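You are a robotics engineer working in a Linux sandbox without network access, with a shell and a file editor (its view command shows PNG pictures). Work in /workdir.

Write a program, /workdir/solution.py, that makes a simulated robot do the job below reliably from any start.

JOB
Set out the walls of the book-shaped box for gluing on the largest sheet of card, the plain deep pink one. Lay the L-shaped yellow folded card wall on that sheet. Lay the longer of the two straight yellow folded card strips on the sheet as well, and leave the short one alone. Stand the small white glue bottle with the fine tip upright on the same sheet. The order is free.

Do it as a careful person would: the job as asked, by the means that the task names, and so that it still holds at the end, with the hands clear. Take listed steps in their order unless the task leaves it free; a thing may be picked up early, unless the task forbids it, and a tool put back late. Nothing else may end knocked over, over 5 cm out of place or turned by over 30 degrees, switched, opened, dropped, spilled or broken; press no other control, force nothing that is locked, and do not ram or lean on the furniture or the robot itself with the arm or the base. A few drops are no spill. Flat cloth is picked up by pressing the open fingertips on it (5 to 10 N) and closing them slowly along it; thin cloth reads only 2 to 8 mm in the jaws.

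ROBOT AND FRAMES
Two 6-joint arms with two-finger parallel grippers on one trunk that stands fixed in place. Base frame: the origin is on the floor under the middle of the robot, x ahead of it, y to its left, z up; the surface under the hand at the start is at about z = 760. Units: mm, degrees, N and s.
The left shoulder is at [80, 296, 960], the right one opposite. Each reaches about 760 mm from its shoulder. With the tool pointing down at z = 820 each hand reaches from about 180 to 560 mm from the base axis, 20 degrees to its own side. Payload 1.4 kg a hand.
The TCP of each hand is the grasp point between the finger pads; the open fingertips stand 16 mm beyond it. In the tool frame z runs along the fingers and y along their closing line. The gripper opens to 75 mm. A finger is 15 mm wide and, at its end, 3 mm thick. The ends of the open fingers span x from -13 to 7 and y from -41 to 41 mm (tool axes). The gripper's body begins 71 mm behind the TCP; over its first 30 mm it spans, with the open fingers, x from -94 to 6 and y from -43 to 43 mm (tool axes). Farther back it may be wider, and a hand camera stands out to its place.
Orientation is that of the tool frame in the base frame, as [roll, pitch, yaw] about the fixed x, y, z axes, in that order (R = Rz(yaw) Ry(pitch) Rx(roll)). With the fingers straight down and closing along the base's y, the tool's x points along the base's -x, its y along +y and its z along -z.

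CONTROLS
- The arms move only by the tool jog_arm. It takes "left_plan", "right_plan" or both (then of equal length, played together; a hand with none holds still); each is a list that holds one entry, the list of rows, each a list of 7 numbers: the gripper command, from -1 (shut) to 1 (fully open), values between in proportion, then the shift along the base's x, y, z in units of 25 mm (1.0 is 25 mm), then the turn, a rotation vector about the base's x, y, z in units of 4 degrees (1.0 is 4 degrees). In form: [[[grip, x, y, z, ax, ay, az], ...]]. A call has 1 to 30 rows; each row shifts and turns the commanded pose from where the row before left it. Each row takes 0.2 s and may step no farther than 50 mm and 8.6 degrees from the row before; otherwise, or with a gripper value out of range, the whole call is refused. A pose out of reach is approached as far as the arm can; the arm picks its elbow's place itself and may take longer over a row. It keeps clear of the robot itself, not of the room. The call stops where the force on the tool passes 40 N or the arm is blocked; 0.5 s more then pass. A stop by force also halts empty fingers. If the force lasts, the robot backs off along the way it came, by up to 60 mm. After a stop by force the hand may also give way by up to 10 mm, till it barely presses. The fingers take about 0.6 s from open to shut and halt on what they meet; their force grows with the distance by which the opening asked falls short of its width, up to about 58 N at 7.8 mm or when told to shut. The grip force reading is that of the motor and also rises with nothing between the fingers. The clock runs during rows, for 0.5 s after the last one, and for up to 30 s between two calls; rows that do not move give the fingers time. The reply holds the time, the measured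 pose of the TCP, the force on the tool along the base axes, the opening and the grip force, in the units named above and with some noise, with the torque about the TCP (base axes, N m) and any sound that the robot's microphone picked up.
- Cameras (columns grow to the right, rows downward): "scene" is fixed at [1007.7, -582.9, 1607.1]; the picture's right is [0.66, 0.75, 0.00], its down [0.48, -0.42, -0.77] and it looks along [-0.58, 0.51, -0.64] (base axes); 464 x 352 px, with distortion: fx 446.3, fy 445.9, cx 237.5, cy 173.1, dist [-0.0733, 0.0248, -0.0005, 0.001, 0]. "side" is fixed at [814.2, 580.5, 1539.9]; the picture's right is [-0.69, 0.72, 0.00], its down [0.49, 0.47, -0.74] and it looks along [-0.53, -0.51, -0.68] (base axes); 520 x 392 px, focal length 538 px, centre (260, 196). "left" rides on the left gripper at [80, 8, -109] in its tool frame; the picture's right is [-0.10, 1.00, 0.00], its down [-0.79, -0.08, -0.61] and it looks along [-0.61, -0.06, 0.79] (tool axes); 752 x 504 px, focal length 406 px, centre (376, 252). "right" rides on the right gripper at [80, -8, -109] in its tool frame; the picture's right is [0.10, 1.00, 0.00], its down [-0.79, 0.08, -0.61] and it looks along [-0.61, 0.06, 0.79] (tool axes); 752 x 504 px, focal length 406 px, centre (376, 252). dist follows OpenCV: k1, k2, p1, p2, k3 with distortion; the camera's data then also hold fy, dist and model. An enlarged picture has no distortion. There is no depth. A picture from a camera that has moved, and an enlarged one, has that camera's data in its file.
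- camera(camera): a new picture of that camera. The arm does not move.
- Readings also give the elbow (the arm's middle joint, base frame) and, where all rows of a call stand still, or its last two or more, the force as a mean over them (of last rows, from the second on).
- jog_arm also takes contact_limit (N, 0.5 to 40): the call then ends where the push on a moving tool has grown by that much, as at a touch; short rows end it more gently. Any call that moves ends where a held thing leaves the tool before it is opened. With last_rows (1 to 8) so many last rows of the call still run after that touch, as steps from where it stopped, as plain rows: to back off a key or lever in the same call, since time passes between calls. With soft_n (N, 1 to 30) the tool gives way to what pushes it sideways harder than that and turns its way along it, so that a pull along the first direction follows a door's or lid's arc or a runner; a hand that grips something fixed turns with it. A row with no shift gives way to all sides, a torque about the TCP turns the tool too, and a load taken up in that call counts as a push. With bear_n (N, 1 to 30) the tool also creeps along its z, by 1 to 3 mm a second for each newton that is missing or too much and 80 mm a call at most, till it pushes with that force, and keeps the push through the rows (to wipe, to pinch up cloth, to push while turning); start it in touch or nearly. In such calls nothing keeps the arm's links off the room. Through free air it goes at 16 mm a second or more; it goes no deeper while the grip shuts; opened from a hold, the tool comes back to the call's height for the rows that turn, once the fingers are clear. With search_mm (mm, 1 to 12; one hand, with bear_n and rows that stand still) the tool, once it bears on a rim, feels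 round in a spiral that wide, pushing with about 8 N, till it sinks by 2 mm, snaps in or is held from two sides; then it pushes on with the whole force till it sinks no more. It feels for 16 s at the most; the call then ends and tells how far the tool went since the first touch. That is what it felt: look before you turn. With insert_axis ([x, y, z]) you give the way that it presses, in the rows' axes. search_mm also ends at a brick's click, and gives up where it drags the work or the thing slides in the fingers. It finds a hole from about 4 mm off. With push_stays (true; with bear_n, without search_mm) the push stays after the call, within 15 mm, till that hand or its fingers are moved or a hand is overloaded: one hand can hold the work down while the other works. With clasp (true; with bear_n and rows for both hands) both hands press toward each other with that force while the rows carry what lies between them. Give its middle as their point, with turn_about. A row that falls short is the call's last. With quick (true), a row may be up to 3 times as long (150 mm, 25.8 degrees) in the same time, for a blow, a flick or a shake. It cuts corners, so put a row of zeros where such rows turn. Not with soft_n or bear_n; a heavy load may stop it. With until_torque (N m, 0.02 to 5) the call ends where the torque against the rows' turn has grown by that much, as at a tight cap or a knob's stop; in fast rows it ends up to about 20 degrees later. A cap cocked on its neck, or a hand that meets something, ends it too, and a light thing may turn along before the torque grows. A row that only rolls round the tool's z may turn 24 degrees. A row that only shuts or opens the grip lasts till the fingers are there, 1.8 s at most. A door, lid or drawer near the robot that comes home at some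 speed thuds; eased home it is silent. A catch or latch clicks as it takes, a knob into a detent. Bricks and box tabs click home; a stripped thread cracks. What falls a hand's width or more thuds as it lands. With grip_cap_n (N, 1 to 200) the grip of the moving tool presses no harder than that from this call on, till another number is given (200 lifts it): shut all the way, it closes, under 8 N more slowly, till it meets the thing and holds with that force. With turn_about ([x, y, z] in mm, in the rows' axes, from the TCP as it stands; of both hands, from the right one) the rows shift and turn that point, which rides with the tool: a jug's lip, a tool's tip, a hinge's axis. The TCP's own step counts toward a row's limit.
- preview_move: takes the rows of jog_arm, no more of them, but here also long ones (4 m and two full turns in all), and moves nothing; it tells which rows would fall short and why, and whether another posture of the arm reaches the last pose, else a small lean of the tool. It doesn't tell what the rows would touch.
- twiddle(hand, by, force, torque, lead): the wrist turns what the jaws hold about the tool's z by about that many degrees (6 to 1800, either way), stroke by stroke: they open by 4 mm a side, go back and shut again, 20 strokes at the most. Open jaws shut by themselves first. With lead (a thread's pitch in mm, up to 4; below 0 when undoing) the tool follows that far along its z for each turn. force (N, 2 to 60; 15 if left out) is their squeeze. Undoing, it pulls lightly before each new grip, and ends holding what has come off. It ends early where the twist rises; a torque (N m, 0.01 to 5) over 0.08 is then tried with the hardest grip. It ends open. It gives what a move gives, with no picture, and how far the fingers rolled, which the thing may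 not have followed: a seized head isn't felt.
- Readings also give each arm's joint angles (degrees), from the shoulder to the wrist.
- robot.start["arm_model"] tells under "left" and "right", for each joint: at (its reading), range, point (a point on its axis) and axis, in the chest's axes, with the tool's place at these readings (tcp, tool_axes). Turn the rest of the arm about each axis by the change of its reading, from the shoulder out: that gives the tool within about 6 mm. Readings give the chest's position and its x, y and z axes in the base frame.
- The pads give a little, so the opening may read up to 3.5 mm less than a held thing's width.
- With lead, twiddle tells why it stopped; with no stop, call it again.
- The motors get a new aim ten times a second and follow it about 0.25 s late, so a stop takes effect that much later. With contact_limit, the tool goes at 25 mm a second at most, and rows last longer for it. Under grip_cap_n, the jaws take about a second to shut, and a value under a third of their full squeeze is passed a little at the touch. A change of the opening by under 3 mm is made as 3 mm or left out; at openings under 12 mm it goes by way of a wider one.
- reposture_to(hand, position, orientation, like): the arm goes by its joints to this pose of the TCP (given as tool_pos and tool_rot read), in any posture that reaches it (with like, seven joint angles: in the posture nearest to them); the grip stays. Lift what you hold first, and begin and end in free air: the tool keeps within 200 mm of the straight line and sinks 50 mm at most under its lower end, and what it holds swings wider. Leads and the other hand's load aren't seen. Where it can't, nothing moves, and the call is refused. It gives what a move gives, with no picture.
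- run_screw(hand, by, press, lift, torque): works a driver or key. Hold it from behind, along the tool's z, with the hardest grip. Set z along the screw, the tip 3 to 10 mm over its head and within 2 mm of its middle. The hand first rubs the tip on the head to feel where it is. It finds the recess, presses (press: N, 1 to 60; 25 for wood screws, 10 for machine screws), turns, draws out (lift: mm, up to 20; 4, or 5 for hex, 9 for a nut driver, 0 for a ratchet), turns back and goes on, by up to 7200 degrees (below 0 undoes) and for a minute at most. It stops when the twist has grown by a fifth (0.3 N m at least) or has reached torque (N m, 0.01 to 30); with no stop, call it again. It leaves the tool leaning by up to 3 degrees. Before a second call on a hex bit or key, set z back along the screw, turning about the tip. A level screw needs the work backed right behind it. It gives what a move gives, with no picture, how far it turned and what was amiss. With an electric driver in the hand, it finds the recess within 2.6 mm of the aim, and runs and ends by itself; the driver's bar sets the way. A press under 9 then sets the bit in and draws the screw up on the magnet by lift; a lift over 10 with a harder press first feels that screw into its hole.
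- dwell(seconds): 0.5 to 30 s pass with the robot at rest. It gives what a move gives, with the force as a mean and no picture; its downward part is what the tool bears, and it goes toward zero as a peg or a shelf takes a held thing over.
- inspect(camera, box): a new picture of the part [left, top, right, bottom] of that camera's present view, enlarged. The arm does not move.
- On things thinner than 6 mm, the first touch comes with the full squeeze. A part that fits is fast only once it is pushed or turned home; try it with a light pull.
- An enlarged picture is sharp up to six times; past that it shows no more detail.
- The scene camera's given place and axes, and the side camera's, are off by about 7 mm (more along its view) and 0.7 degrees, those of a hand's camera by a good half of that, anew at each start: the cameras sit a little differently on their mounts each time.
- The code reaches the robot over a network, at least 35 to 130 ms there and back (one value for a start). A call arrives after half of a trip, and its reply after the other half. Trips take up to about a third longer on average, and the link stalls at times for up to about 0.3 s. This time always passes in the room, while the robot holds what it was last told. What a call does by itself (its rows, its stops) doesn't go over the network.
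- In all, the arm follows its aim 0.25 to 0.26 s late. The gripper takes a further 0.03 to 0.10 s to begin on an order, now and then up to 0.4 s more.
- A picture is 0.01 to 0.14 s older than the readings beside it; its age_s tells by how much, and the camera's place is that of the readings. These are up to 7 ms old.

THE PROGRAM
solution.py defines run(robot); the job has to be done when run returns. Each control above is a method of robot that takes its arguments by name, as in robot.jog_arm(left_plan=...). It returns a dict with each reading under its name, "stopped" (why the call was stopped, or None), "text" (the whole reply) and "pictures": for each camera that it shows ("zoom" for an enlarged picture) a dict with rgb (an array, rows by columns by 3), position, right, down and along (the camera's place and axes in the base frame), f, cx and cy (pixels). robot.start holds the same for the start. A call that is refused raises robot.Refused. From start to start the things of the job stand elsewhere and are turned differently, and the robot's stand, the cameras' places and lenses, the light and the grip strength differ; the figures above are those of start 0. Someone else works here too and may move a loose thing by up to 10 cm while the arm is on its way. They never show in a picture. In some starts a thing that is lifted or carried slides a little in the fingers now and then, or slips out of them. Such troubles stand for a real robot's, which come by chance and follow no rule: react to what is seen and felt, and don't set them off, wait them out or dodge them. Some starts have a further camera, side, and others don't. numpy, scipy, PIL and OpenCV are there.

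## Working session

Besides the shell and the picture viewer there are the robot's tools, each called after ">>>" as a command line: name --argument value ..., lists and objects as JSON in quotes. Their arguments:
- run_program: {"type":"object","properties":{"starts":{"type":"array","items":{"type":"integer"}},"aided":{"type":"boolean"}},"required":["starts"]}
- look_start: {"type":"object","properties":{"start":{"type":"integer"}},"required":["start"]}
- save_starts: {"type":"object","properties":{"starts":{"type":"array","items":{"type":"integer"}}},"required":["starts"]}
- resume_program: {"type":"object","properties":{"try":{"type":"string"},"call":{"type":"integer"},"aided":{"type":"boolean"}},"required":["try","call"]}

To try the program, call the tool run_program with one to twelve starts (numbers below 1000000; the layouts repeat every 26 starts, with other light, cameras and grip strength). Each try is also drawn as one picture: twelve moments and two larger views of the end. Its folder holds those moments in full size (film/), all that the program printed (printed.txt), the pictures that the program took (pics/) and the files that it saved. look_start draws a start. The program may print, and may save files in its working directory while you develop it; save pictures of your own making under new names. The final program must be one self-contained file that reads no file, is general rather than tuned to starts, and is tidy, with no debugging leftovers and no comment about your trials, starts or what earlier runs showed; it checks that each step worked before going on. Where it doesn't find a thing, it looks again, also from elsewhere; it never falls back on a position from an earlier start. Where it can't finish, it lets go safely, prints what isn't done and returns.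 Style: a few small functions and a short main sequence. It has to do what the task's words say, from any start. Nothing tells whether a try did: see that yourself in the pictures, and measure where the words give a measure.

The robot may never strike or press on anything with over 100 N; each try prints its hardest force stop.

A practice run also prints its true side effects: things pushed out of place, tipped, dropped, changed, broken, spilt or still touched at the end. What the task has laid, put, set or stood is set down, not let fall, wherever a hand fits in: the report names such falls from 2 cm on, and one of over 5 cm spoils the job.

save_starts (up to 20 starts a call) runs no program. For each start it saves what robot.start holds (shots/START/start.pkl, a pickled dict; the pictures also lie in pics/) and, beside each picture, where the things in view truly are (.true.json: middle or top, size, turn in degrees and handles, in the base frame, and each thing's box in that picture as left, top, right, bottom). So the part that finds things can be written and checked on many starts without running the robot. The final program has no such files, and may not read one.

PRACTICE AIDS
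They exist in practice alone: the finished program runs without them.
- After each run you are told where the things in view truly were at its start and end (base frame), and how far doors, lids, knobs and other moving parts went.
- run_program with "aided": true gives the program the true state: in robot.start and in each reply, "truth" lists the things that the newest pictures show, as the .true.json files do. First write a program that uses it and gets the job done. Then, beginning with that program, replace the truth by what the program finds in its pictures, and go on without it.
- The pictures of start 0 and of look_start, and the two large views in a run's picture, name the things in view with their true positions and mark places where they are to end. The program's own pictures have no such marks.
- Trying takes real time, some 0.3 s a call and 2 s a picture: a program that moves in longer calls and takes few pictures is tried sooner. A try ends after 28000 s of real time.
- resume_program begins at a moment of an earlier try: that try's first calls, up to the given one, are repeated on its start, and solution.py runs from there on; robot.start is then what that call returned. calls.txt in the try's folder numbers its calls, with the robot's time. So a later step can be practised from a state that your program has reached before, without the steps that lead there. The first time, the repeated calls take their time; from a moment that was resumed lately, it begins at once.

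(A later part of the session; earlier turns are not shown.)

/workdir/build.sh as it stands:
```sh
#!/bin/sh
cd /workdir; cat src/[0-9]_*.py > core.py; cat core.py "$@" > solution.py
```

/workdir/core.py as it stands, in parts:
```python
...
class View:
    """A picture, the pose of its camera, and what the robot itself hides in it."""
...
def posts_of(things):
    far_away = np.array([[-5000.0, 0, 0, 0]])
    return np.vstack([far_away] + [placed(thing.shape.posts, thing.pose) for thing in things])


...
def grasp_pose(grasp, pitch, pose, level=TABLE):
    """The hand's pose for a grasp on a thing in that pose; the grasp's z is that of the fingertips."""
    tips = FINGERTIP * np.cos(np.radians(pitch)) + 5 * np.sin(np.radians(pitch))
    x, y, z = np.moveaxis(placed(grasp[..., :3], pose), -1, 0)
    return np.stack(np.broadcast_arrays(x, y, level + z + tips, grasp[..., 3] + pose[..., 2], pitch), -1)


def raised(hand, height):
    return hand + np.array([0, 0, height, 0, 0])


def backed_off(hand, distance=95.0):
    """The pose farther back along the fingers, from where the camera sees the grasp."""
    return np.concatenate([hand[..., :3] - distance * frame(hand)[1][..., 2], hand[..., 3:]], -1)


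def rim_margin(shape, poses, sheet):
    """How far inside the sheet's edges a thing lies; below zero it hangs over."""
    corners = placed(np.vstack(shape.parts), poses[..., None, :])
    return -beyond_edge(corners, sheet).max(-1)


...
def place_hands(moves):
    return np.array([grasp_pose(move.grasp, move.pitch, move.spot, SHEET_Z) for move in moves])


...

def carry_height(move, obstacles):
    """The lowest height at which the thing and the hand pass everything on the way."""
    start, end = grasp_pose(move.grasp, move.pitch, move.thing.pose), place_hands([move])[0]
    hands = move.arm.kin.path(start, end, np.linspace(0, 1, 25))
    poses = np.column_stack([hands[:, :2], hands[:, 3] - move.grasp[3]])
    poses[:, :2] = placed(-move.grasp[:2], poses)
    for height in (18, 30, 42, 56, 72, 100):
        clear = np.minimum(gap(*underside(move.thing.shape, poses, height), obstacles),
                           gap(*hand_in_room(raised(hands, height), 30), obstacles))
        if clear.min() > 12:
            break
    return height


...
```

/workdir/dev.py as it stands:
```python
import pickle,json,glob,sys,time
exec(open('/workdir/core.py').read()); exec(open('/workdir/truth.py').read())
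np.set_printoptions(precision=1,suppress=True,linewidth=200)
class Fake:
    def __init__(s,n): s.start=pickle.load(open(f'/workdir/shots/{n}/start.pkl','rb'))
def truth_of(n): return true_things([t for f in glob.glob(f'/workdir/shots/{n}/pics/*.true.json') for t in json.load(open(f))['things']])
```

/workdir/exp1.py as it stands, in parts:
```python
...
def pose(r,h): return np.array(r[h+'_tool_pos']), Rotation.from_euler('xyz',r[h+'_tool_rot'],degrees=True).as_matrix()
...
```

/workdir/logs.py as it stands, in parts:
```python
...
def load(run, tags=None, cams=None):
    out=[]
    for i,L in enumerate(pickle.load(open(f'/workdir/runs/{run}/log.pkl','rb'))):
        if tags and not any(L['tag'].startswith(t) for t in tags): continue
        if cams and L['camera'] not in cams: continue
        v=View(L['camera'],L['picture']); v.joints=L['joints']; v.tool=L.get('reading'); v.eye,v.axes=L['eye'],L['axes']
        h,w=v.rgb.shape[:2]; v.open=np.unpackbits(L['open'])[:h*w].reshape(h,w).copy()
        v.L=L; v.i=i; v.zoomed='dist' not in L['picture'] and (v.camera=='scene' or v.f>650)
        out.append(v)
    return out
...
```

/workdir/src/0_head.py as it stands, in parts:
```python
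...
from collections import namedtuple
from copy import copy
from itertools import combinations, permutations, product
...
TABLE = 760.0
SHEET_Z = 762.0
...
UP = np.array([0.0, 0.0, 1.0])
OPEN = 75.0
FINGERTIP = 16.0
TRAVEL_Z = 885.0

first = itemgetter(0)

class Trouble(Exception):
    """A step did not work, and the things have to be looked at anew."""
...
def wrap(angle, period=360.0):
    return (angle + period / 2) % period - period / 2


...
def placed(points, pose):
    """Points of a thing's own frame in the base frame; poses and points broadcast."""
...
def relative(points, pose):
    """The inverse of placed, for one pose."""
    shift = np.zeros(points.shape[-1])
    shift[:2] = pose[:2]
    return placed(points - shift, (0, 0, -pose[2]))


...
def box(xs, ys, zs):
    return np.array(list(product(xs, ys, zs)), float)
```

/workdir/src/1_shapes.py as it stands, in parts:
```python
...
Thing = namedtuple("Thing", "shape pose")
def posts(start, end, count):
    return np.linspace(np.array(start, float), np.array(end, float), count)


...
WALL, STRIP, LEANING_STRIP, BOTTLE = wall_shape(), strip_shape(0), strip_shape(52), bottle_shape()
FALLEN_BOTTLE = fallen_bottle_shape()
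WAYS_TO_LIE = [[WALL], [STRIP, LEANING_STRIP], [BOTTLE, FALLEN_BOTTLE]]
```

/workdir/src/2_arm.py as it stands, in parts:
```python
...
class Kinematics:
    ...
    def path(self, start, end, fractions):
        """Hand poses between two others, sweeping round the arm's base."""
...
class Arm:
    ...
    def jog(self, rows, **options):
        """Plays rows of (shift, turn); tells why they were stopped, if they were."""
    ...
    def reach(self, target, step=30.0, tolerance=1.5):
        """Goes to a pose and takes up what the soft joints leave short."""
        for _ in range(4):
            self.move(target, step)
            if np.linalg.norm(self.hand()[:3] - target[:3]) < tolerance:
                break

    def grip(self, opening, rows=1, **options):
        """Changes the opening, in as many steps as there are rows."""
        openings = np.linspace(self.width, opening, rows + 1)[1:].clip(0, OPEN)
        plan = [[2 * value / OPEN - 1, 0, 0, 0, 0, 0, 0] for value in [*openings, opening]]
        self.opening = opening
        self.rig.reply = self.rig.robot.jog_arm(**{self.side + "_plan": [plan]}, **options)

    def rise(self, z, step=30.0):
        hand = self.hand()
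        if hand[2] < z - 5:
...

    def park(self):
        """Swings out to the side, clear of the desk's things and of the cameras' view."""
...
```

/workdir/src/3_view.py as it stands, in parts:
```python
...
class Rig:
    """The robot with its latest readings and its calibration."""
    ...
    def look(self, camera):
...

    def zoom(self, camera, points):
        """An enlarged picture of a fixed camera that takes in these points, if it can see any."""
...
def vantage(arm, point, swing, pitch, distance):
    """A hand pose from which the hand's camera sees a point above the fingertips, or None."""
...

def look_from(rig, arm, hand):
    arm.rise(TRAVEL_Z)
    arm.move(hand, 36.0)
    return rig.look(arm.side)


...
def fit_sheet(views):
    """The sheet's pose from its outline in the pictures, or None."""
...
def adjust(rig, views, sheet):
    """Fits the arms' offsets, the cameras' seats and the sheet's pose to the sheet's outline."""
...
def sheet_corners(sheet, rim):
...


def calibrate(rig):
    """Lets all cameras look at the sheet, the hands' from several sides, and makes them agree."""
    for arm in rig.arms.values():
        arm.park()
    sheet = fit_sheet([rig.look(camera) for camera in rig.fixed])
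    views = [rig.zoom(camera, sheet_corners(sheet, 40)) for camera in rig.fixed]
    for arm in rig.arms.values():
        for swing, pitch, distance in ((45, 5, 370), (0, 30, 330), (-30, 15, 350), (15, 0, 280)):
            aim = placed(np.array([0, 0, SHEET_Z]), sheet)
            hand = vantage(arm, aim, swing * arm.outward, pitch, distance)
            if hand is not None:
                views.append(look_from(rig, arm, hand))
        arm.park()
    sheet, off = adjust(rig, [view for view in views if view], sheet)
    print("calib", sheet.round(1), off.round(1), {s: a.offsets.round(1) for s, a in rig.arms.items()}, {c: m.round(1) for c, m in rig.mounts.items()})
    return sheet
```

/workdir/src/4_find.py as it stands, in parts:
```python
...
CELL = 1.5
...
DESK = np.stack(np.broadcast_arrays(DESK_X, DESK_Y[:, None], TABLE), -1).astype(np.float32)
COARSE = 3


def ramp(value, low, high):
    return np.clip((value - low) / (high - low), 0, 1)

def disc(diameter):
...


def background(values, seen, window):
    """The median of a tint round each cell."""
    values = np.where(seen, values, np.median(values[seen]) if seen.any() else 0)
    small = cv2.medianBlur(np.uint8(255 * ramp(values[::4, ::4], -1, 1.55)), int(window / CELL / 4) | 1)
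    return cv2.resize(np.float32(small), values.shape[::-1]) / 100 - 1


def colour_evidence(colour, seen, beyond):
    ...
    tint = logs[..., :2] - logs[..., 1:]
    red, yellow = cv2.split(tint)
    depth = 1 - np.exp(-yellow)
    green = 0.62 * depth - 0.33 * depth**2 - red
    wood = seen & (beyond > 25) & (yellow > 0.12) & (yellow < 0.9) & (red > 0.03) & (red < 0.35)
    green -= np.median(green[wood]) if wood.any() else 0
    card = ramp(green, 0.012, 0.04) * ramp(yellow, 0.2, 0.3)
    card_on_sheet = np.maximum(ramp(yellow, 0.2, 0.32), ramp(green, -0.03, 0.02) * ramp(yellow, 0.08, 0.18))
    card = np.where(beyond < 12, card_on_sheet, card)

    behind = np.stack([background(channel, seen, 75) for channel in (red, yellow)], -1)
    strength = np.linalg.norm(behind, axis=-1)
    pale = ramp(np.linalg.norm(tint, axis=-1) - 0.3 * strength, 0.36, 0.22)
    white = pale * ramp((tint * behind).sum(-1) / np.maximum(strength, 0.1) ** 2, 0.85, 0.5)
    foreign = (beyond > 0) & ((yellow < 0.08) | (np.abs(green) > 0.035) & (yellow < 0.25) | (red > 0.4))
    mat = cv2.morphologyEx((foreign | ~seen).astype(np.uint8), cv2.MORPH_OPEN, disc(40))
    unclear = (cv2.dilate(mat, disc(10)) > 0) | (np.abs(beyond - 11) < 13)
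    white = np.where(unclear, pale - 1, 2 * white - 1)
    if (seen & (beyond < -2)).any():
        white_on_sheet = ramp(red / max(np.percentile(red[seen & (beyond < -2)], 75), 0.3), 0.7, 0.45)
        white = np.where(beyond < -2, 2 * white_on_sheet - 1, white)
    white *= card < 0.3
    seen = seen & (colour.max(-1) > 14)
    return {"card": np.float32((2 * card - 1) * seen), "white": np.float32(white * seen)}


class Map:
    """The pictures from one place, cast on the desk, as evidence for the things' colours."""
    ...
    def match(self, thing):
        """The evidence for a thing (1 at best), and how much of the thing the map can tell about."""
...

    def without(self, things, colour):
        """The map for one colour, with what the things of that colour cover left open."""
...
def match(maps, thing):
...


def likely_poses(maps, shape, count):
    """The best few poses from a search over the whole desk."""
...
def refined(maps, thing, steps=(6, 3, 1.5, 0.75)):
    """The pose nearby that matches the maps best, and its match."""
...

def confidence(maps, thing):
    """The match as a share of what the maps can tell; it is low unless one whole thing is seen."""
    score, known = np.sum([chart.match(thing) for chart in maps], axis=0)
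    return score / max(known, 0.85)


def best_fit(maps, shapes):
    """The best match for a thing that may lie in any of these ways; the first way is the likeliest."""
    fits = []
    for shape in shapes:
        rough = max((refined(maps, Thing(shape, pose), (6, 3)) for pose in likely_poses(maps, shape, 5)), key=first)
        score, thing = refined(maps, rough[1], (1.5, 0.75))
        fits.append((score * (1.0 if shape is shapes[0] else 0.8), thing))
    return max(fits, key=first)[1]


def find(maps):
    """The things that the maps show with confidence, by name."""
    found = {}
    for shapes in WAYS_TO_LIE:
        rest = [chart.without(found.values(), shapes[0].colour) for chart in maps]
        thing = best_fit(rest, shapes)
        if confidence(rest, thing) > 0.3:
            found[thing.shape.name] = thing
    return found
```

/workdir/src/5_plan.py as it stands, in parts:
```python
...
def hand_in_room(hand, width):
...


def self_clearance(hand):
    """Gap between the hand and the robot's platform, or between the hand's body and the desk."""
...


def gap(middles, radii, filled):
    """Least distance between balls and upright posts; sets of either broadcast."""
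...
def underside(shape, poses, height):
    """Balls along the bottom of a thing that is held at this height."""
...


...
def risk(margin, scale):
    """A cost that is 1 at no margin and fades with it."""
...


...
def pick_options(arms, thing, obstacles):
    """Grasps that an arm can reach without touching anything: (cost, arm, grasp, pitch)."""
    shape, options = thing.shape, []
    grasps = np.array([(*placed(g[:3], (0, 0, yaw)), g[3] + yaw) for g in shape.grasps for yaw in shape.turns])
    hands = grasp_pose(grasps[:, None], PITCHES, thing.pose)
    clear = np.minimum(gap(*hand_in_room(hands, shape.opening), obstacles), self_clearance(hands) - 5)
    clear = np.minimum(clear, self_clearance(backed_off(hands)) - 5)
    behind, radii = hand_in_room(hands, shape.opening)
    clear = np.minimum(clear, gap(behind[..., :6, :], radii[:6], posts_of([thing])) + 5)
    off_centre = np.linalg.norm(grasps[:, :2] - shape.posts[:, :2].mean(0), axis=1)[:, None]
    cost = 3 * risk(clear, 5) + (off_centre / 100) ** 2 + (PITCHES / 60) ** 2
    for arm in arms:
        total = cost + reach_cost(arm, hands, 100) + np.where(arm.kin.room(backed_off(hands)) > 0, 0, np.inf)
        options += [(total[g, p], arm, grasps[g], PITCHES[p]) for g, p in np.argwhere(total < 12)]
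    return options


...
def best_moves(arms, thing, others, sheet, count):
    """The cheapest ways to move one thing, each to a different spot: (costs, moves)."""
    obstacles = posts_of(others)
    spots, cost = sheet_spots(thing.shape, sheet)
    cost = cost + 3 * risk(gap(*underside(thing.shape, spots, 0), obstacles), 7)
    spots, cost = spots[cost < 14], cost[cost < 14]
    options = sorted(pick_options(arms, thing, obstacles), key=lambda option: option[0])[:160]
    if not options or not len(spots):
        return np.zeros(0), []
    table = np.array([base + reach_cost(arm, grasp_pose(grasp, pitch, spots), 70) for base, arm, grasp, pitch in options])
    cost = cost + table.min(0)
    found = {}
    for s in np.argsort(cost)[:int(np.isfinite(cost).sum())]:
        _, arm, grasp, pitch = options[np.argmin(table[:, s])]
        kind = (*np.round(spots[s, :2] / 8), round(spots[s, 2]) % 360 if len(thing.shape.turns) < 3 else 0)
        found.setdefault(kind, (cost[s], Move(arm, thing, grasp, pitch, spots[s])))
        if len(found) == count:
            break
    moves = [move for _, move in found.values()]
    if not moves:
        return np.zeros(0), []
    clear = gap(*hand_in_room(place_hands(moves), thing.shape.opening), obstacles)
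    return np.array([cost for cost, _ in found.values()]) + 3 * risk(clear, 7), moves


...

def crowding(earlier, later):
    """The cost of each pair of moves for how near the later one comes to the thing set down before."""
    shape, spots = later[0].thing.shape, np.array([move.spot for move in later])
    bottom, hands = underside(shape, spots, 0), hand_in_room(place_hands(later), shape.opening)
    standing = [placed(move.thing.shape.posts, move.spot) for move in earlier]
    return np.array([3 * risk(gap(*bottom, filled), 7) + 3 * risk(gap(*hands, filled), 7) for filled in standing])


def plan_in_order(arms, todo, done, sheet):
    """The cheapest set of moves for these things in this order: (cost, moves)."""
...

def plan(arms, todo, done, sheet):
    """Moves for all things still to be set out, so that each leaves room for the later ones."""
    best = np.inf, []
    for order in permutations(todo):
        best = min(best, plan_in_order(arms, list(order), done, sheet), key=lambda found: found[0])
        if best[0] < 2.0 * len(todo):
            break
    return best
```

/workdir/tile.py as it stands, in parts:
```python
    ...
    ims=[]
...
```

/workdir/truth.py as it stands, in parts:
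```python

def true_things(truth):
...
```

View /workdir/v/a.png

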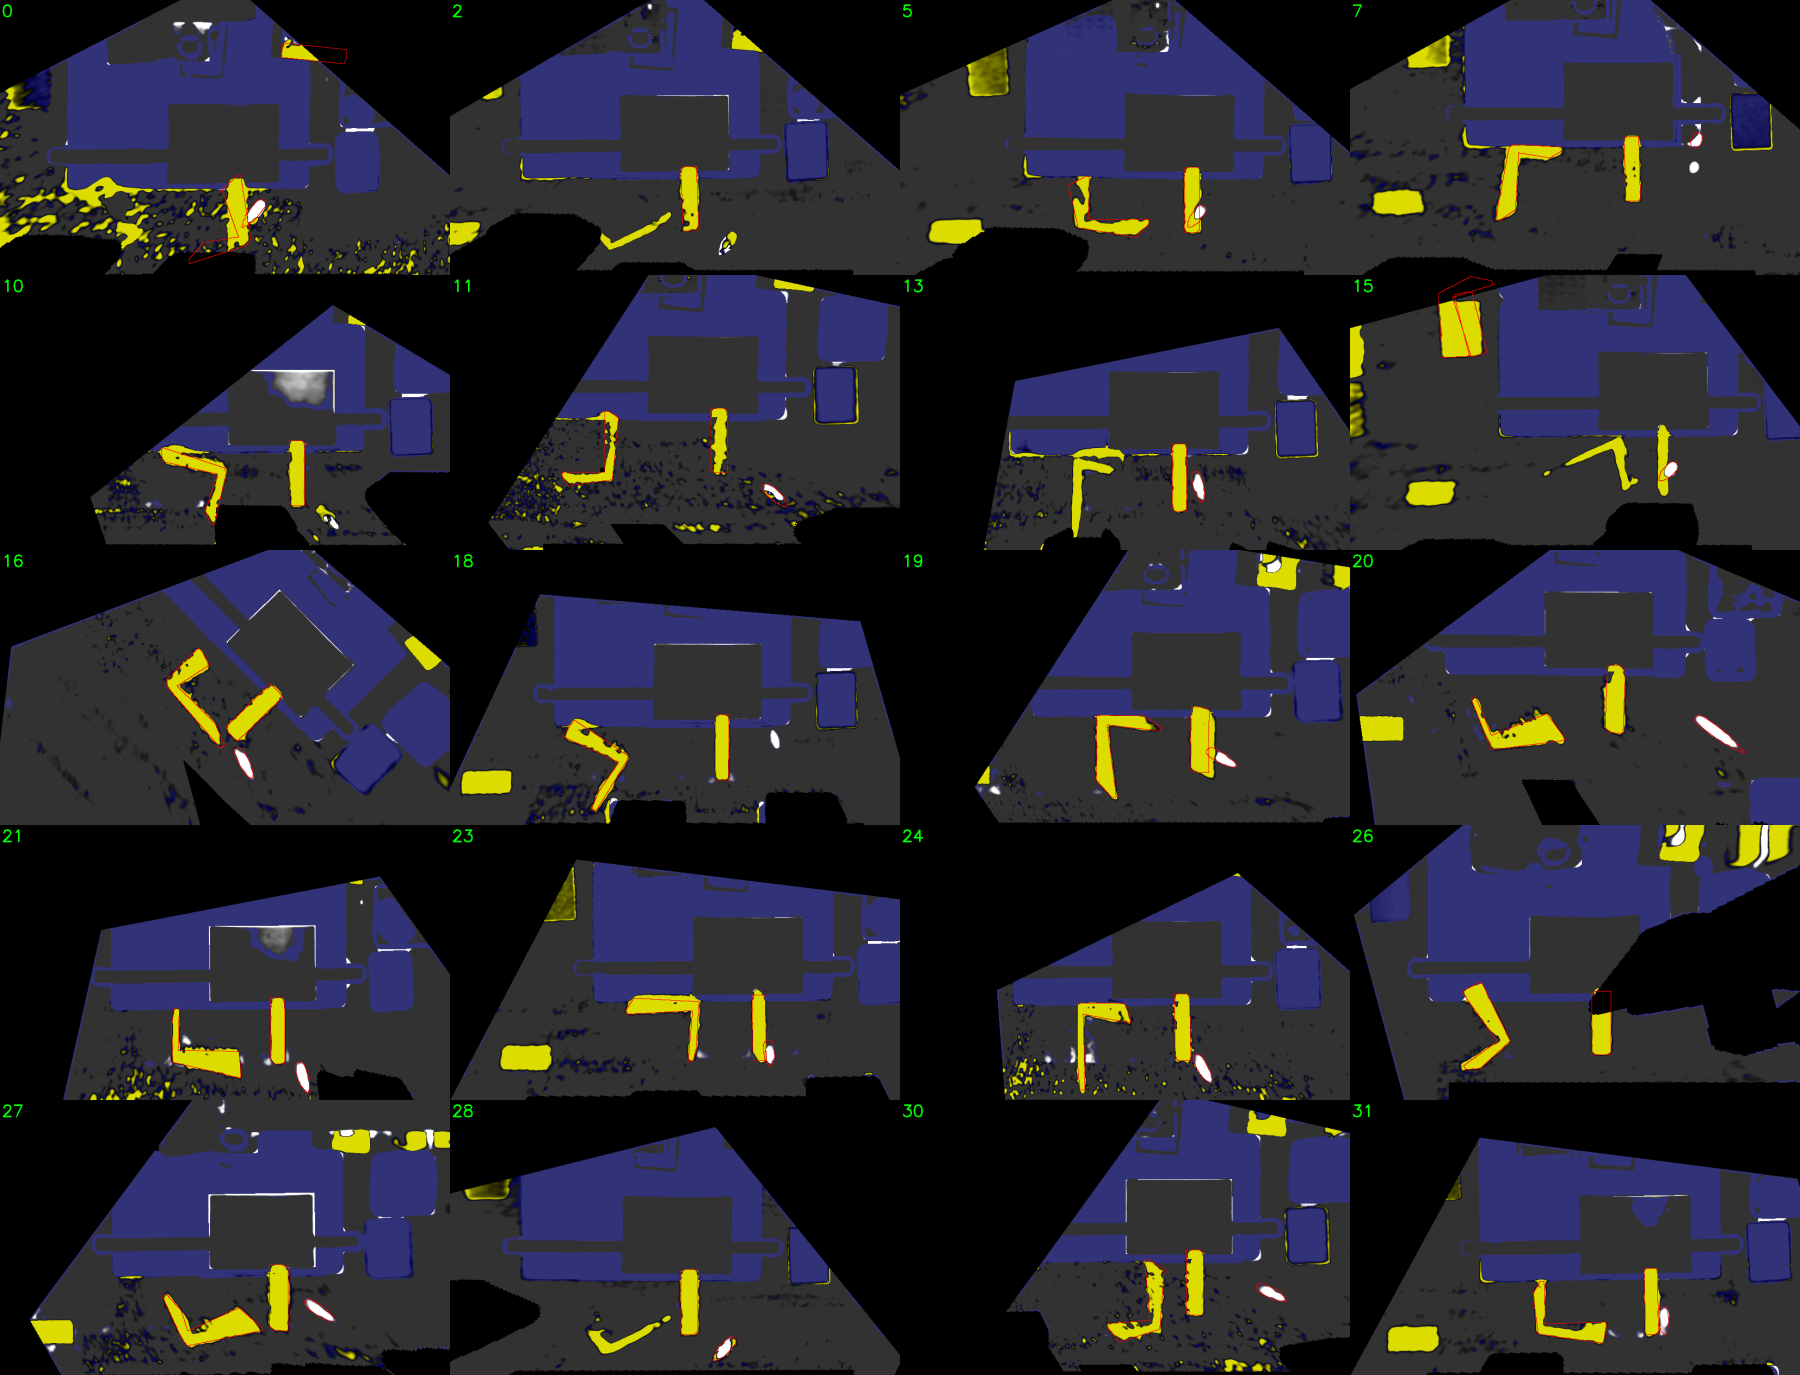

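```bash
cd /workdir && python3 - <<'E'
s=open('src/4_find.py').read()
s=s.replace('''    card = np.where(beyond < 12, card_on_sheet, card)
''','''    card = np.where(beyond < 12, card_on_sheet, card * ~broad((card > 0.3) | ~seen, 95))
''').replace('''    mat = cv2.morphologyEx((foreign | ~seen).astype(np.uint8), cv2.MORPH_OPEN, disc(40))
    unclear = (cv2.dilate(mat, disc(10)) > 0) | (np.abs(beyond - 11) < 13)
''','''    unclear = broad(foreign | ~seen, 40) | (np.abs(beyond - 10) < 14)
''').replace("    white *= card < 0.3\n","    white *= (card < 0.3) | (white > 0) & (beyond > 12)\n").replace("beyond < -2","beyond < -4").replace('''def background(''','''def broad(mask, width):
    """The parts of a mask that are at least this wide, and a narrow rim round them."""
    core = cv2.distanceTransform(np.uint8(mask), cv2.DIST_L2, 5) * CELL > width / 2
    return cv2.distanceTransform(np.uint8(~core), cv2.DIST_L2, 5) * CELL < width / 2 + 5


def background(''').replace("> 790]","> 760]")
a=s.index('def confidence')
s=s[:a]+'''def best_fit(maps, shapes):
    """The best match for a thing that may lie in any of these ways; the first way is the likeliest."""
    fits = []
    for shape in shapes:
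        rough = max((refined(maps, Thing(shape, pose), (6, 3)) for pose in likely_poses(maps, shape, 5)), key=first)
        score, thing = refined(maps, rough[1], (1.5, 0.75))
        fits.append((score - 0.1 * abs(score) * (shape is not shapes[0]), thing))
    return max(fits, key=first)[1]


def find(maps):
    """The best guess for each thing, and whether it is sure: seen from two places and not gainsaid."""
    guesses, sure = [], []
    for shapes in WAYS_TO_LIE:
        rest = [chart.without(sure, shapes[0].colour) for chart in maps]
        guesses.append(best_fit(rest, shapes))
        scores, known = np.array([chart.match(guesses[-1]) for chart in rest]).T
        if (scores > 0.15).sum() >= 2 and scores.sum() > 0.3 * max(known.sum(), 2):
            sure.append(guesses[-1])
    return sure, [guess for guess in guesses if not any(guess is thing for thing in sure)]


def look_at(rig, point, swing):
    """A picture of a point on the desk from the nearer hand that can get one, or None."""
    for arm in sorted(rig.arms.values(), key=lambda arm: -arm.outward * point[1]):
        hand = vantage(arm, np.array([*point[:2], TABLE]), swing * arm.outward, 8, 330)
        if hand is not None:
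            return look_from(rig, arm, hand)
    return None


def survey(rig, sheet):
    """Finds the sheet and the things: from the fixed cameras, then from the hands till all are sure."""
    for arm in rig.arms.values():
        arm.park()
    tiles = [box((x - 165, x + 165), (y - 180, y + 180), (TABLE, TABLE + 60)) for x, y in LOOKOUTS]
    views = [list(filter(None, (rig.zoom(camera, tile) for tile in tiles))) for camera in rig.fixed]
    seen = fit_sheet(sum(views, []))
    sheet = sheet if seen is None else seen
    maps = [Map(group, sheet) for group in views]
    lookouts, visited = list(LOOKOUTS), []
    for swing in (0, 30, -25) * 4:
        things, doubtful = find(maps)
        hints = [guess.pose for guess in doubtful if max(chart.match(guess)[0] for chart in maps) > 0.1]
        hints = [pose for pose in hints if sum(np.hypot(*(pose - old)[:2]) < 50 for old in visited) < 2]
        if not doubtful or not hints + lookouts:
            break
        visited.append(hints[0] if hints else np.array([*lookouts.pop(0), 0]))
        view = look_at(rig, visited[-1], swing)
        if view:
            maps.append(Map([view], sheet))
    return Scene(sheet, things, maps)


'''
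s=s.replace("COARSE = 3\n",'''COARSE = 3
LOOKOUTS = [(330, 50), (330, -270), (330, 370), (620, 50), (620, -270), (620, 370)]

Scene = namedtuple("Scene", "sheet things maps")
''')
open('src/4_find.py','w').write(s)

s=open('src/3_view.py').read()
s=s.replace('''def look_from(rig, arm, hand):
    arm.rise(TRAVEL_Z)
    arm.move(hand, 36.0)
    return rig.look(arm.side)
''','''def travel(rig, arm, hand):
    """Brings a hand to a pose high above the things, with the other arm out of the way."""
    for other in rig.arms.values():
        if other is not arm:
            other.park()
    arm.rise(TRAVEL_Z)
    arm.move(hand, 36.0)


def look_from(rig, arm, hand):
    arm.opening = OPEN
    travel(rig, arm, hand)
    return rig.look(arm.side)
''')
a=s.index('def calibrate')
s=s[:a]+'''def rough_sheet(rig):
    """The sheet's pose as the cameras give it before they are calibrated."""
    for arm in rig.arms.values():
        arm.park()
    sheet = fit_sheet([rig.look(camera) for camera in rig.fixed])
    for point in LOOKOUTS[::-1]:
        view = look_at(rig, point, 0) if sheet is None else None
        sheet = fit_sheet([view]) if view else sheet
    if sheet is None:
        raise Trouble("the pink sheet is not to be seen")
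    return sheet


def calibrate(rig):
    """Lets all cameras look at the sheet, the hands' from several sides, and makes them agree."""
    for _ in range(3):
        sheet = rough_sheet(rig)
        views = [rig.zoom(camera, sheet_corners(sheet, 40)) for camera in rig.fixed]
        for arm in rig.arms.values():
            for swing, pitch, distance in ((45, 5, 370), (0, 30, 330), (-30, 15, 350), (15, 0, 280)):
                hand = vantage(arm, np.array([*sheet[:2], SHEET_Z]), swing * arm.outward, pitch, distance)
                if hand is not None:
                    views.append(look_from(rig, arm, hand))
        sheet, misfits = adjust(rig, list(filter(None, views)), sheet)
        if misfits.max() < 3:
            break
    return sheet


'''
open('src/3_view.py','w').write(s)
E
cat > src/6_act.py <<'E'
# ---------------------------------------------------------------- moving a thing

def close_look(rig, scene, move):
    """The thing's pose as the hand sees it from just above; all things must still be where they were."""
    close = Map([rig.look(move.arm.side)], scene.sheet, 3.0 * len(scene.maps))
    everything = np.vstack([placed(np.vstack(thing.shape.parts), thing.pose) + TABLE * UP for thing in scene.things])
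    everything = np.vstack([everything, sheet_corners(scene.sheet, 30)])
    fresh = [Map([view], scene.sheet) for view in (rig.zoom(camera, everything) for camera in rig.fixed) if view]
    for thing in scene.things:
        others = [other for other in scene.things if other is not thing]
        maps = [chart.without(others, thing.shape.colour) for chart in [close, *fresh, *scene.maps]]
        _, seen = refined(maps, thing, (3, 1.5, 0.75))
        scores, known = np.array([chart.match(seen) for chart in maps[:1 + len(fresh)]]).T
        gone = scores.sum() < -0.15 or thing is move.thing and scores[0] < 0.1 * known[0] - 0.02
        if gone or np.linalg.norm((seen.pose - thing.pose)[:2]) > 20:
            raise Trouble(f"the {thing.shape.name} is no longer where it was seen")
        if thing is move.thing:
            target = seen
    return target


def pick(rig, scene, move):
    """Takes hold of the thing; gives the move with the thing's pose as seen from close by."""
    arm, shape = move.arm, move.thing.shape
    above = backed_off(grasp_pose(move.grasp, move.pitch, move.thing.pose))
    arm.opening = OPEN
    travel(rig, arm, raised(above, max(TRAVEL_Z - above[2], 0)))
    arm.reach(above, tolerance=4)
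    move = move._replace(thing=close_look(rig, scene, move))
    hand = grasp_pose(move.grasp, move.pitch, move.thing.pose)
    arm.grip(shape.opening)
    arm.reach(raised(hand, 40), 20.0, 2.5)
    arm.reach(hand, 10.0)
    arm.grip(0, grip_cap_n=shape.squeeze)
    arm.jog([[0] * 6] * 4)
    return move


def check_hold(move):
    least, most = move.thing.shape.held
    if not least < move.arm.width < most:
        raise Trouble(f"the {move.thing.shape.name} is not in the fingers as it should be")


def put(move, obstacles):
    """Carries the thing as low as the obstacles allow and lowers it on to its spot."""
    arm, height, target = move.arm, carry_height(move, obstacles), place_hands([move])[0]
    steps = [(raised(arm.hand(), height), 10.0, 4), (raised(target, height), 18.0, 3), (raised(target, 1), 8.0, 1.5)]
    for hand, step, tolerance in steps:
        check_hold(move)
        arm.reach(hand, step, tolerance)


def let_go(move):
    """Lowers what may still be held to the desk, opens slowly and draws the hand up."""
    arm, shape = move.arm, move.thing.shape
    if arm.opening == 0:
        if shape.held[0] < arm.width < shape.held[1]:
            hand = arm.hand()
            with suppress(Trouble):
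                arm.rise(hand[2])
                if hand[2] > place_hands([move])[0][2] + 5:
                    arm.reach(np.array([*hand[:2], place_hands([move])[0][2] + 1, *hand[3:]]), 8.0)
        arm.grip(shape.opening, 8)
    with suppress(Trouble):
        arm.move(raised(arm.hand(), 25), 10.0)
    arm.rise(TRAVEL_Z, 20.0)


def transfer(rig, scene, move):
    others = [thing for thing in scene.things if thing is not move.thing]
    try:
        put(pick(rig, scene, move), posts_of(others))
    finally:
        let_go(move)


E
cat > src/7_main.py <<'E'
# ---------------------------------------------------------------- the job

def is_set_out(thing, sheet):
    """Whether a thing is on the sheet, as near as the cameras can tell; the bottle has to stand."""
    overhang = 2 if thing.shape is BOTTLE else 10
    return thing.shape is not FALLEN_BOTTLE and rim_margin(thing.shape, thing.pose, sheet) > -overhang


def run(robot):
    rig, sheet, done = Rig(robot), None, []
    for _ in range(ROUNDS):
        try:
            scene = survey(rig, calibrate(rig) if sheet is None else sheet)
            sheet = scene.sheet
            done = [thing for thing in scene.things if is_set_out(thing, sheet)]
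            todo = [thing for thing in scene.things if not is_set_out(thing, sheet)]
            if len(done) == len(WAYS_TO_LIE):
                break
            transfer(rig, scene, next_move(list(rig.arms.values()), todo, done, sheet))
        except (Trouble, robot.Refused) as trouble:
            print(f"Looking again: {trouble}.")
    for arm in rig.arms.values():
        with suppress(Trouble, robot.Refused):
            arm.park()
    left = {shapes[0].name for shapes in WAYS_TO_LIE} - {thing.shape.name for thing in done}
    print(f"Not seen to be on the sheet: {', '.join(sorted(left))}." if left else "All three things are on the sheet.")
E
python3 - <<'E'
s=open('/workdir/src/0_head.py').read()
s=s.replace("from copy import copy","from contextlib import suppress\nfrom copy import copy").replace("TRAVEL_Z = 885.0\n","TRAVEL_Z = 885.0\nROUNDS = 14\n")
open('/workdir/src/0_head.py','w').write(s)
E
```

```text
(no output)
```

```bash
cd /workdir && python3 - <<'E'
s=open('src/5_plan.py').read()
s=s.replace('''    clear = np.minimum(gap(*hand_in_room(hands, shape.opening), obstacles), self_clearance(hands) - 5)
    clear = np.minimum(clear, self_clearance(backed_off(hands)) - 5)
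    behind, radii = hand_in_room(hands, shape.opening)
    clear = np.minimum(clear, gap(behind[..., :6, :], radii[:6], posts_of([thing])) + 5)
''','''    middles, radii = hand_in_room(hands, shape.opening)
    clear = np.min([gap(middles, radii, obstacles), gap(middles[..., :6, :], radii[:6], posts_of([thing])) + 5,
                    gap(*hand_in_room(backed_off(hands), OPEN), obstacles),
                    self_clearance(hands) - 5, self_clearance(backed_off(hands)) - 5], axis=0)
''')
s=s.replace('''    return np.array([cost for cost, _ in found.values()]) + 3 * risk(clear, 7), moves
''','''    cost = np.array([cost for cost, _ in found.values()])
    return cost + 3 * risk(clear, 7) + lift_cost(swept(moves), others), moves
''')
s=s.replace('''def crowding(earlier, later):''','''def way(move, count):
    """Poses of the hand and of the thing along the way to the spot."""
    start, end = grasp_pose(move.grasp, move.pitch, move.thing.pose), place_hands([move])[0]
    hands = move.arm.kin.path(start, end, np.linspace(0, 1, count))
    poses = np.column_stack([hands[:, :2], hands[:, 3] - move.grasp[3]])
    poses[:, :2] = placed(-move.grasp[:2], poses)
    return hands, poses


def swept(moves):
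    """For each move, some points that the thing passes over."""
    points = moves[0].thing.shape.posts[::4, :2]
    return np.float32([placed(points, way(move, 10)[1][:, None]).reshape(-1, 2) for move in moves])


def lift_cost(points, things):
    """The cost of lifting a thing over others: the higher it is carried, the worse a slip would be."""
    tall = np.float32(posts_of(things)[::-1][::2])
    tall = tall[tall[:, 2] > 30]
    near = np.hypot(points[..., :1] - tall[:, 0], points[..., 1:] - tall[:, 1]) < 42
    return ((near * (tall[:, 2] - 15)).max((1, 2), initial=0) / 45) ** 2


def crowding(earlier, later):''')
s=s.replace('''    standing = [placed(move.thing.shape.posts, move.spot) for move in earlier]
    return np.array([3 * risk(gap(*bottom, filled), 7) + 3 * risk(gap(*hands, filled), 7) for filled in standing])
''','''    points, costs = swept(later), []
    for move in earlier:
        standing = [Thing(move.thing.shape, move.spot)]
        gaps = gap(*bottom, posts_of(standing)), gap(*hands, posts_of(standing))
        costs.append(3 * risk(np.array(gaps), 7).sum(0) + lift_cost(points, standing))
    return np.array(costs)
''')
s=s.replace('''    tall = np.float32(posts_of(things)[::-1][::2])
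    tall = tall[tall[:, 2] > 30]
''','''    tall = np.float32([post for thing in things for post in placed(thing.shape.posts[::2], thing.pose) if post[2] > 30])
    tall = tall.reshape(-1, 4)
''')
s=s.replace('''def plan(arms, todo, done, sheet):''','''def carry_height(move, obstacles):
    """The lowest height at which the thing and the hand pass everything on the way."""
    hands, poses = way(move, 25)
    for height in (18, 26, 34, 42, 50, 60, 70, 85, 100):
        clear = np.minimum(gap(*underside(move.thing.shape, poses, height), obstacles),
                           gap(*hand_in_room(raised(hands, height), 30), obstacles))
        if clear.min() > 10:
            break
    return height


def plan(arms, todo, done, sheet):''')
s=s.rstrip('\n')+'''


def next_move(arms, todo, done, sheet):
    cost, moves = plan(arms, todo, done, sheet) if todo else (np.inf, [])
    if not moves:
        raise Trouble("no way to go on is found")
    return moves[0]


'''
open('src/5_plan.py','w').write(s)
E
./build.sh; cat > tplan.py <<'E'
exec(open('dev.py').read())
rig=Rig(Fake(0)); arms=list(rig.arms.values()); ims=[]
for n in range(26):
    T=truth_of(n); t=time.time(); things=[T['bottle'],T['strip'],T['wall']]
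    cost,moves=plan(arms,things,[],T['sheet']); out=[]
    for m in moves:
        things=[x for x in things if x is not m.thing]; ob=posts_of(things); h=carry_height(m,ob)
        g=gap(*hand_in_room(grasp_pose(m.grasp,m.pitch,m.thing.pose),m.thing.shape.opening),ob); g2=min(gap(*hand_in_room(place_hands([m])[0],m.thing.shape.opening),ob),gap(*underside(m.thing.shape,m.spot,0),ob))
        things.append(Thing(m.thing.shape,m.spot))
        out.append(f"{m.thing.shape.name[0:2]} {m.arm.side[0]} p{m.pitch:.0f} m{rim_margin(m.thing.shape,m.spot,T['sheet']):.0f} h{h} g{min(g,99):.0f}/{min(g2,99):.0f}")
    print(n,'%.1f %.1fs'%(cost,time.time()-t),' | '.join(out))
E
python3 tplan.py
```

```text
0 1.1 1.9s gl r p25 m40 h18 g35/73 | lo l p18 m20 h18 g99/99 | L- l p10 m28 h26 g99/33
1 1.6 1.7s gl r p25 m76 h26 g38/72 | lo r p18 m20 h18 g52/37 | L- r p31 m28 h18 g99/32
2 3.0 1.4s gl l p37 m60 h18 g45/93 | lo r p25 m20 h18 g28/69 | L- l p0 m28 h18 g99/32
3 1.8 1.6s gl r p31 m44 h18 g88/38 | lo r p25 m20 h18 g88/49 | L- l p31 m16 h100 g99/73
4 1.6 1.6s gl r p25 m76 h18 g99/63 | lo r p18 m20 h18 g61/33 | L- r p37 m28 h18 g99/29
5 1.4 1.6s gl l p37 m72 h26 g17/99 | lo r p18 m20 h18 g80/99 | L- r p18 m28 h18 g99/28
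6 1.3 1.6s gl r p25 m76 h18 g99/63 | lo r p18 m20 h18 g92/33 | L- l p18 m28 h18 g99/29
7 2.2 1.3s gl r p37 m76 h18 g86/46 | lo r p31 m20 h18 g99/34 | L- l p37 m28 h18 g99/29
8 1.5 1.5s gl r p31 m76 h18 g99/56 | lo r p25 m20 h18 g58/47 | L- l p31 m28 h18 g99/29
9 2.7 1.4s gl r p18 m24 h18 g74/31 | lo r p37 m18 h18 g64/18 | L- r p37 m31 h26 g99/21
10 3.6 1.5s gl r p0 m40 h18 g45/69 | lo r p10 m28 h18 g94/27 | L- l p31 m16 h26 g99/54
11 2.6 1.5s gl l p37 m60 h26 g48/52 | lo r p37 m20 h18 g99/79 | L- l p25 m21 h60 g99/24
12 1.6 1.7s gl l p31 m76 h26 g35/35 | lo r p25 m20 h18 g33/80 | L- l p25 m28 h85 g88/29
13 1.4 1.7s gl l p31 m76 h26 g24/27 | lo r p18 m20 h18 g93/64 | L- l p18 m28 h18 g99/30
14 1.9 1.6s gl r p18 m44 h26 g19/38 | lo r p18 m20 h18 g72/51 | L- l p37 m16 h18 g99/70
15 3.9 1.6s gl r p0 m24 h50 g3/55 | lo r p25 m19 h18 g36/35 | L- r p25 m41 h50 g88/22
16 2.1 1.8s gl r p25 m24 h26 g32/99 | lo r p31 m30 h18 g30/26 | L- r p37 m31 h18 g99/34
17 1.7 1.7s gl r p25 m76 h26 g55/63 | lo r p18 m20 h18 g99/33 | L- l p31 m21 h85 g99/32
18 1.1 1.6s gl r p25 m92 h18 g89/70 | lo r p18 m20 h18 g99/49 | L- l p18 m28 h70 g99/32
19 3.7 1.7s gl r p31 m92 h50 g2/36 | lo r p18 m20 h18 g98/52 | L- l p31 m28 h18 g99/32
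20 5.0 2.3s lo r p37 m20 h18 g99/99 | gl r p37 m28 h26 g99/8 | L- l p37 m11 h18 g99/14
21 1.6 1.6s gl l p37 m76 h26 g32/83 | lo r p18 m20 h18 g72/98 | L- l p18 m28 h18 g99/32
22 1.7 1.6s gl r p37 m92 h18 g81/46 | lo r p25 m20 h18 g99/37 | L- l p25 m28 h18 g99/32
23 3.5 1.7s gl r p0 m24 h50 g3/57 | lo r p18 m34 h18 g61/42 | L- l p37 m16 h50 g99/57
24 1.4 1.7s gl r p18 m76 h26 g14/63 | lo r p18 m20 h42 g92/33 | L- l p18 m28 h18 g99/29
25 9.4 7.3s lo r p18 m46 h18 g51/99 | gl r p0 m28 h18 g99/52 | L- r p0 m16 h85 g99/26
```

```bash
cd /workdir && python3 - <<'E'
s=open('src/5_plan.py').read()
s=s.replace("moves[0].thing.shape.posts[::4, :2]","moves[0].thing.shape.posts[::-2, :2]").replace("way(move, 10)[1]","way(move, 14)[1]")
a=s.index("    best = np.inf, []\n    for order"); b=s.index("def next_move")
s=s[:a]+"    return min((plan_in_order(arms, list(order), done, sheet) for order in permutations(todo)), key=first)\n\n\n"+s[b:]
open('src/5_plan.py','w').write(s)
E
./build.sh; python3 tplan.py
cat > shadow.py <<'E'


import pickle, time, traceback, sys
np.set_printoptions(precision=1, suppress=True, linewidth=200)
class Spy:
    def __init__(s, robot):
        s.robot, s.start, s.truth, s.Refused = robot, robot.start, {}, robot.Refused
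        s.note(robot.start)
    def note(s, r):
        for t in r.get('truth', []):
            if t['name'] != 'yellow fold': s.truth[t['name']] = t
    def __getattr__(s, name):
        def call(**kw):
            r = getattr(s.robot, name)(**kw); s.note(r); return r
        return call
LOG = []; TAG = ['calib']; NOTES = []; STATE = {}
def note(*a): NOTES.append(' '.join(str(x) for x in a))
_view = Rig.view
def logged(self, camera, picture):
    v = _view(self, camera, picture)
    small = dict(picture); small['rgb'] = cv2.imencode('.png', picture['rgb'])[1]
    LOG.append(dict(camera=camera, picture=small, eye=v.eye, axes=v.axes, open=np.packbits(v.open), tag=TAG[0], truth=dict(self.robot.truth), joints=v.joints, reading=v.tool, width=self.arms[camera].width if v.joints else None, sheet=STATE.get('sheet')))
    return v
Rig.view = logged
KEY = {'L': 'wall', 'l': 'strip', 'g': 'bottle'}
def error(rig, thing, sheet):
    T = true_things(rig.robot.truth.values()); k = KEY[thing.shape.name[0]]
    if k not in T or 'sheet' not in T: return f'{k} {thing.pose}'
    true = T['sheet'].copy(); true[2] = sheet[2] + wrap(true[2] - sheet[2], 180)
    d = thing.pose - np.array([*placed(relative(T[k].pose[:2], true), sheet), T[k].pose[2]])
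    d[2] = 0 if k == 'bottle' else wrap(d[2], 180 if k == 'strip' else 360)
    return f"{k}{'*' if thing.shape in (LEANING_STRIP, FALLEN_BOTTLE) and False or thing.shape is LEANING_STRIP or thing.shape is FALLEN_BOTTLE else ''} {d.round()}" if False else f"{k}{'*' if thing.shape is LEANING_STRIP or thing.shape is FALLEN_BOTTLE else ''} {d.round()}"
_adjust = adjust
def adjust(rig, views, sheet):
    sheet, off = _adjust(rig, views, sheet); note('calib', sheet, off, [a.offsets for a in rig.arms.values()]); return sheet, off
_survey = survey
def survey(rig, sheet):
    STATE['n'] = STATE.get('n', -1) + 1; TAG[0] = f"survey{STATE['n']}"; STATE['sheet'] = sheet; STATE['rig'] = rig
    scene = _survey(rig, sheet); STATE['sheet'] = scene.sheet
    note(TAG[0], 't%.0f' % rig.reply['time'], len(scene.maps), 'maps', scene.sheet, *[error(rig, t, scene.sheet) + ' m%.0f' % rim_margin(t.shape, t.pose, scene.sheet) for t in scene.things])
    return scene
_transfer = transfer
def transfer(rig, scene, move):
    TAG[0] = f"move{STATE['n']} {KEY[move.thing.shape.name[0]]}"; note(TAG[0], move.arm.side, move.grasp, move.pitch, move.spot)
    try: _transfer(rig, scene, move)
    except Trouble as t: note('  TROUBLE', t, 't%.0f' % rig.reply['time']); raise
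_close = close_look
def close_look(rig, scene, move):
    t = _close(rig, scene, move); note('  close', (t.pose - move.thing.pose).round(1), error(rig, t, scene.sheet)); return t
_check = check_hold
def check_hold(move):
    rig = STATE['rig']; note('  hold', move.arm.width, move.arm.hand(), rig.reply[move.arm.side + '_contact_force']); _check(move)
_let = let_go
def let_go(move):
    rig = STATE['rig']; note('  let go', move.arm.width, move.arm.hand() - place_hands([move])[0], rig.reply[move.arm.side + '_contact_force'])
    if move.arm.opening == 0: rig.look(move.arm.side)
    _let(move)
_run = run
def run(robot):
    try: _run(Spy(robot))
    finally:
        pickle.dump(LOG, open('log.pkl', 'wb')); open('notes.txt', 'w').write('\n'.join(NOTES) + '\n')
E
python3 - <<'E'
s=open('/workdir/shadow.py').read()
a=s.index("    return f\"{k}{'*' if thing.shape in"); b=s.index("_adjust = adjust")
s=s[:a]+"    return f\"{k}{'*' if thing.shape is LEANING_STRIP or thing.shape is FALLEN_BOTTLE else ''} {d.round()}\"\n"+s[b:]
open('/workdir/shadow.py','w').write(s)
s=open('/workdir/logs.py').read()
s=s.replace("        v=View(L['camera']","        if L['picture']['rgb'].ndim<3: L['picture']['rgb']=cv2.imdecode(L['picture']['rgb'],1)\n        v=View(L['camera']")
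open('/workdir/logs.py','w').write(s)
E
./build.sh truth.py shadow.py; python3 -c "import solution"
```

```text
0 1.1 13.4s gl r p25 m40 h18 g35/73 | lo l p18 m20 h18 g99/99 | L- l p10 m28 h26 g99/33
1 1.6 12.8s gl r p25 m76 h26 g38/72 | lo r p18 m20 h18 g52/37 | L- r p31 m28 h18 g99/32
2 3.0 11.6s lo r p25 m20 h18 g28/99 | gl l p37 m60 h26 g83/73 | L- l p0 m28 h18 g99/32
3 1.7 12.4s lo r p25 m20 h18 g95/69 | gl r p25 m44 h26 g93/33 | L- l p31 m16 h18 g99/89
4 1.6 12.6s lo r p18 m20 h18 g61/95 | gl r p25 m76 h26 g99/44 | L- r p37 m28 h18 g99/29
5 1.4 13.1s gl l p37 m72 h26 g17/99 | lo r p18 m20 h18 g80/99 | L- r p18 m28 h18 g99/28
6 1.3 13.4s lo r p18 m20 h18 g84/97 | gl r p25 m76 h26 g99/48 | L- l p18 m28 h18 g99/29
7 2.2 9.4s lo r p31 m20 h18 g99/72 | gl r p37 m76 h26 g99/30 | L- l p37 m28 h18 g99/29
8 1.5 12.3s lo r p25 m20 h18 g58/99 | gl r p31 m76 h26 g99/45 | L- l p31 m28 h18 g99/29
9 2.1 10.6s lo r p37 m28 h18 g64/99 | L- r p37 m28 h26 g99/23 | gl r p37 m28 h18 g99/34
10 3.5 11.6s lo r p18 m33 h18 g46/99 | gl r p0 m28 h18 g99/41 | L- l p31 m16 h26 g99/57
11 2.6 10.7s gl l p37 m72 h26 g48/81 | lo r p37 m23 h18 g99/79 | L- l p31 m11 h18 g99/29
12 1.7 13.2s gl r p37 m76 h26 g37/46 | lo r p25 m20 h18 g33/40 | L- l p25 m28 h18 g99/32
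13 1.4 12.5s gl l p31 m76 h26 g24/27 | lo r p18 m20 h18 g93/64 | L- l p18 m28 h18 g99/30
14 1.7 12.3s L- r p37 m28 h18 g99/52 | gl l p31 m40 h26 g24/89 | lo r p25 m28 h18 g99/30
15 3.9 13.0s gl r p0 m24 h50 g3/55 | lo r p25 m19 h18 g36/35 | L- r p25 m41 h50 g88/22
16 2.1 13.1s lo r p31 m34 h26 g25/99 | gl r p25 m24 h26 g77/36 | L- r p37 m28 h18 g99/30
17 1.8 12.3s lo r p18 m20 h18 g39/84 | gl r p25 m92 h18 g99/29 | L- l p31 m21 h18 g99/32
18 1.1 12.3s lo r p18 m20 h18 g79/49 | gl r p25 m76 h26 g55/48 | L- l p18 m28 h18 g99/32
19 3.7 12.8s gl r p25 m76 h50 g2/49 | lo r p18 m20 h18 g98/49 | L- l p31 m28 h18 g99/29
20 5.3 4.9s lo r p37 m23 h18 g99/99 | gl r p31 m8 h18 g99/15 | L- l p37 m11 h18 g99/13
21 1.6 12.1s lo r p18 m20 h18 g39/99 | gl l p37 m76 h18 g78/83 | L- l p18 m28 h18 g99/32
22 1.7 11.6s lo r p25 m20 h18 g99/99 | gl r p31 m76 h26 g99/33 | L- l p25 m28 h18 g99/29
23 3.3 13.5s L- r p18 m31 h42 g99/61 | gl r p0 m92 h50 g3/25 | lo r p10 m30 h18 g65/27
24 1.4 12.4s gl r p25 m92 h26 g15/69 | lo r p18 m20 h18 g99/49 | L- l p18 m28 h18 g99/32
25 9.6 8.2s lo r p25 m47 h18 g43/99 | gl r p0 m56 h18 g99/32 | L- r p0 m16 h26 g99/25
```

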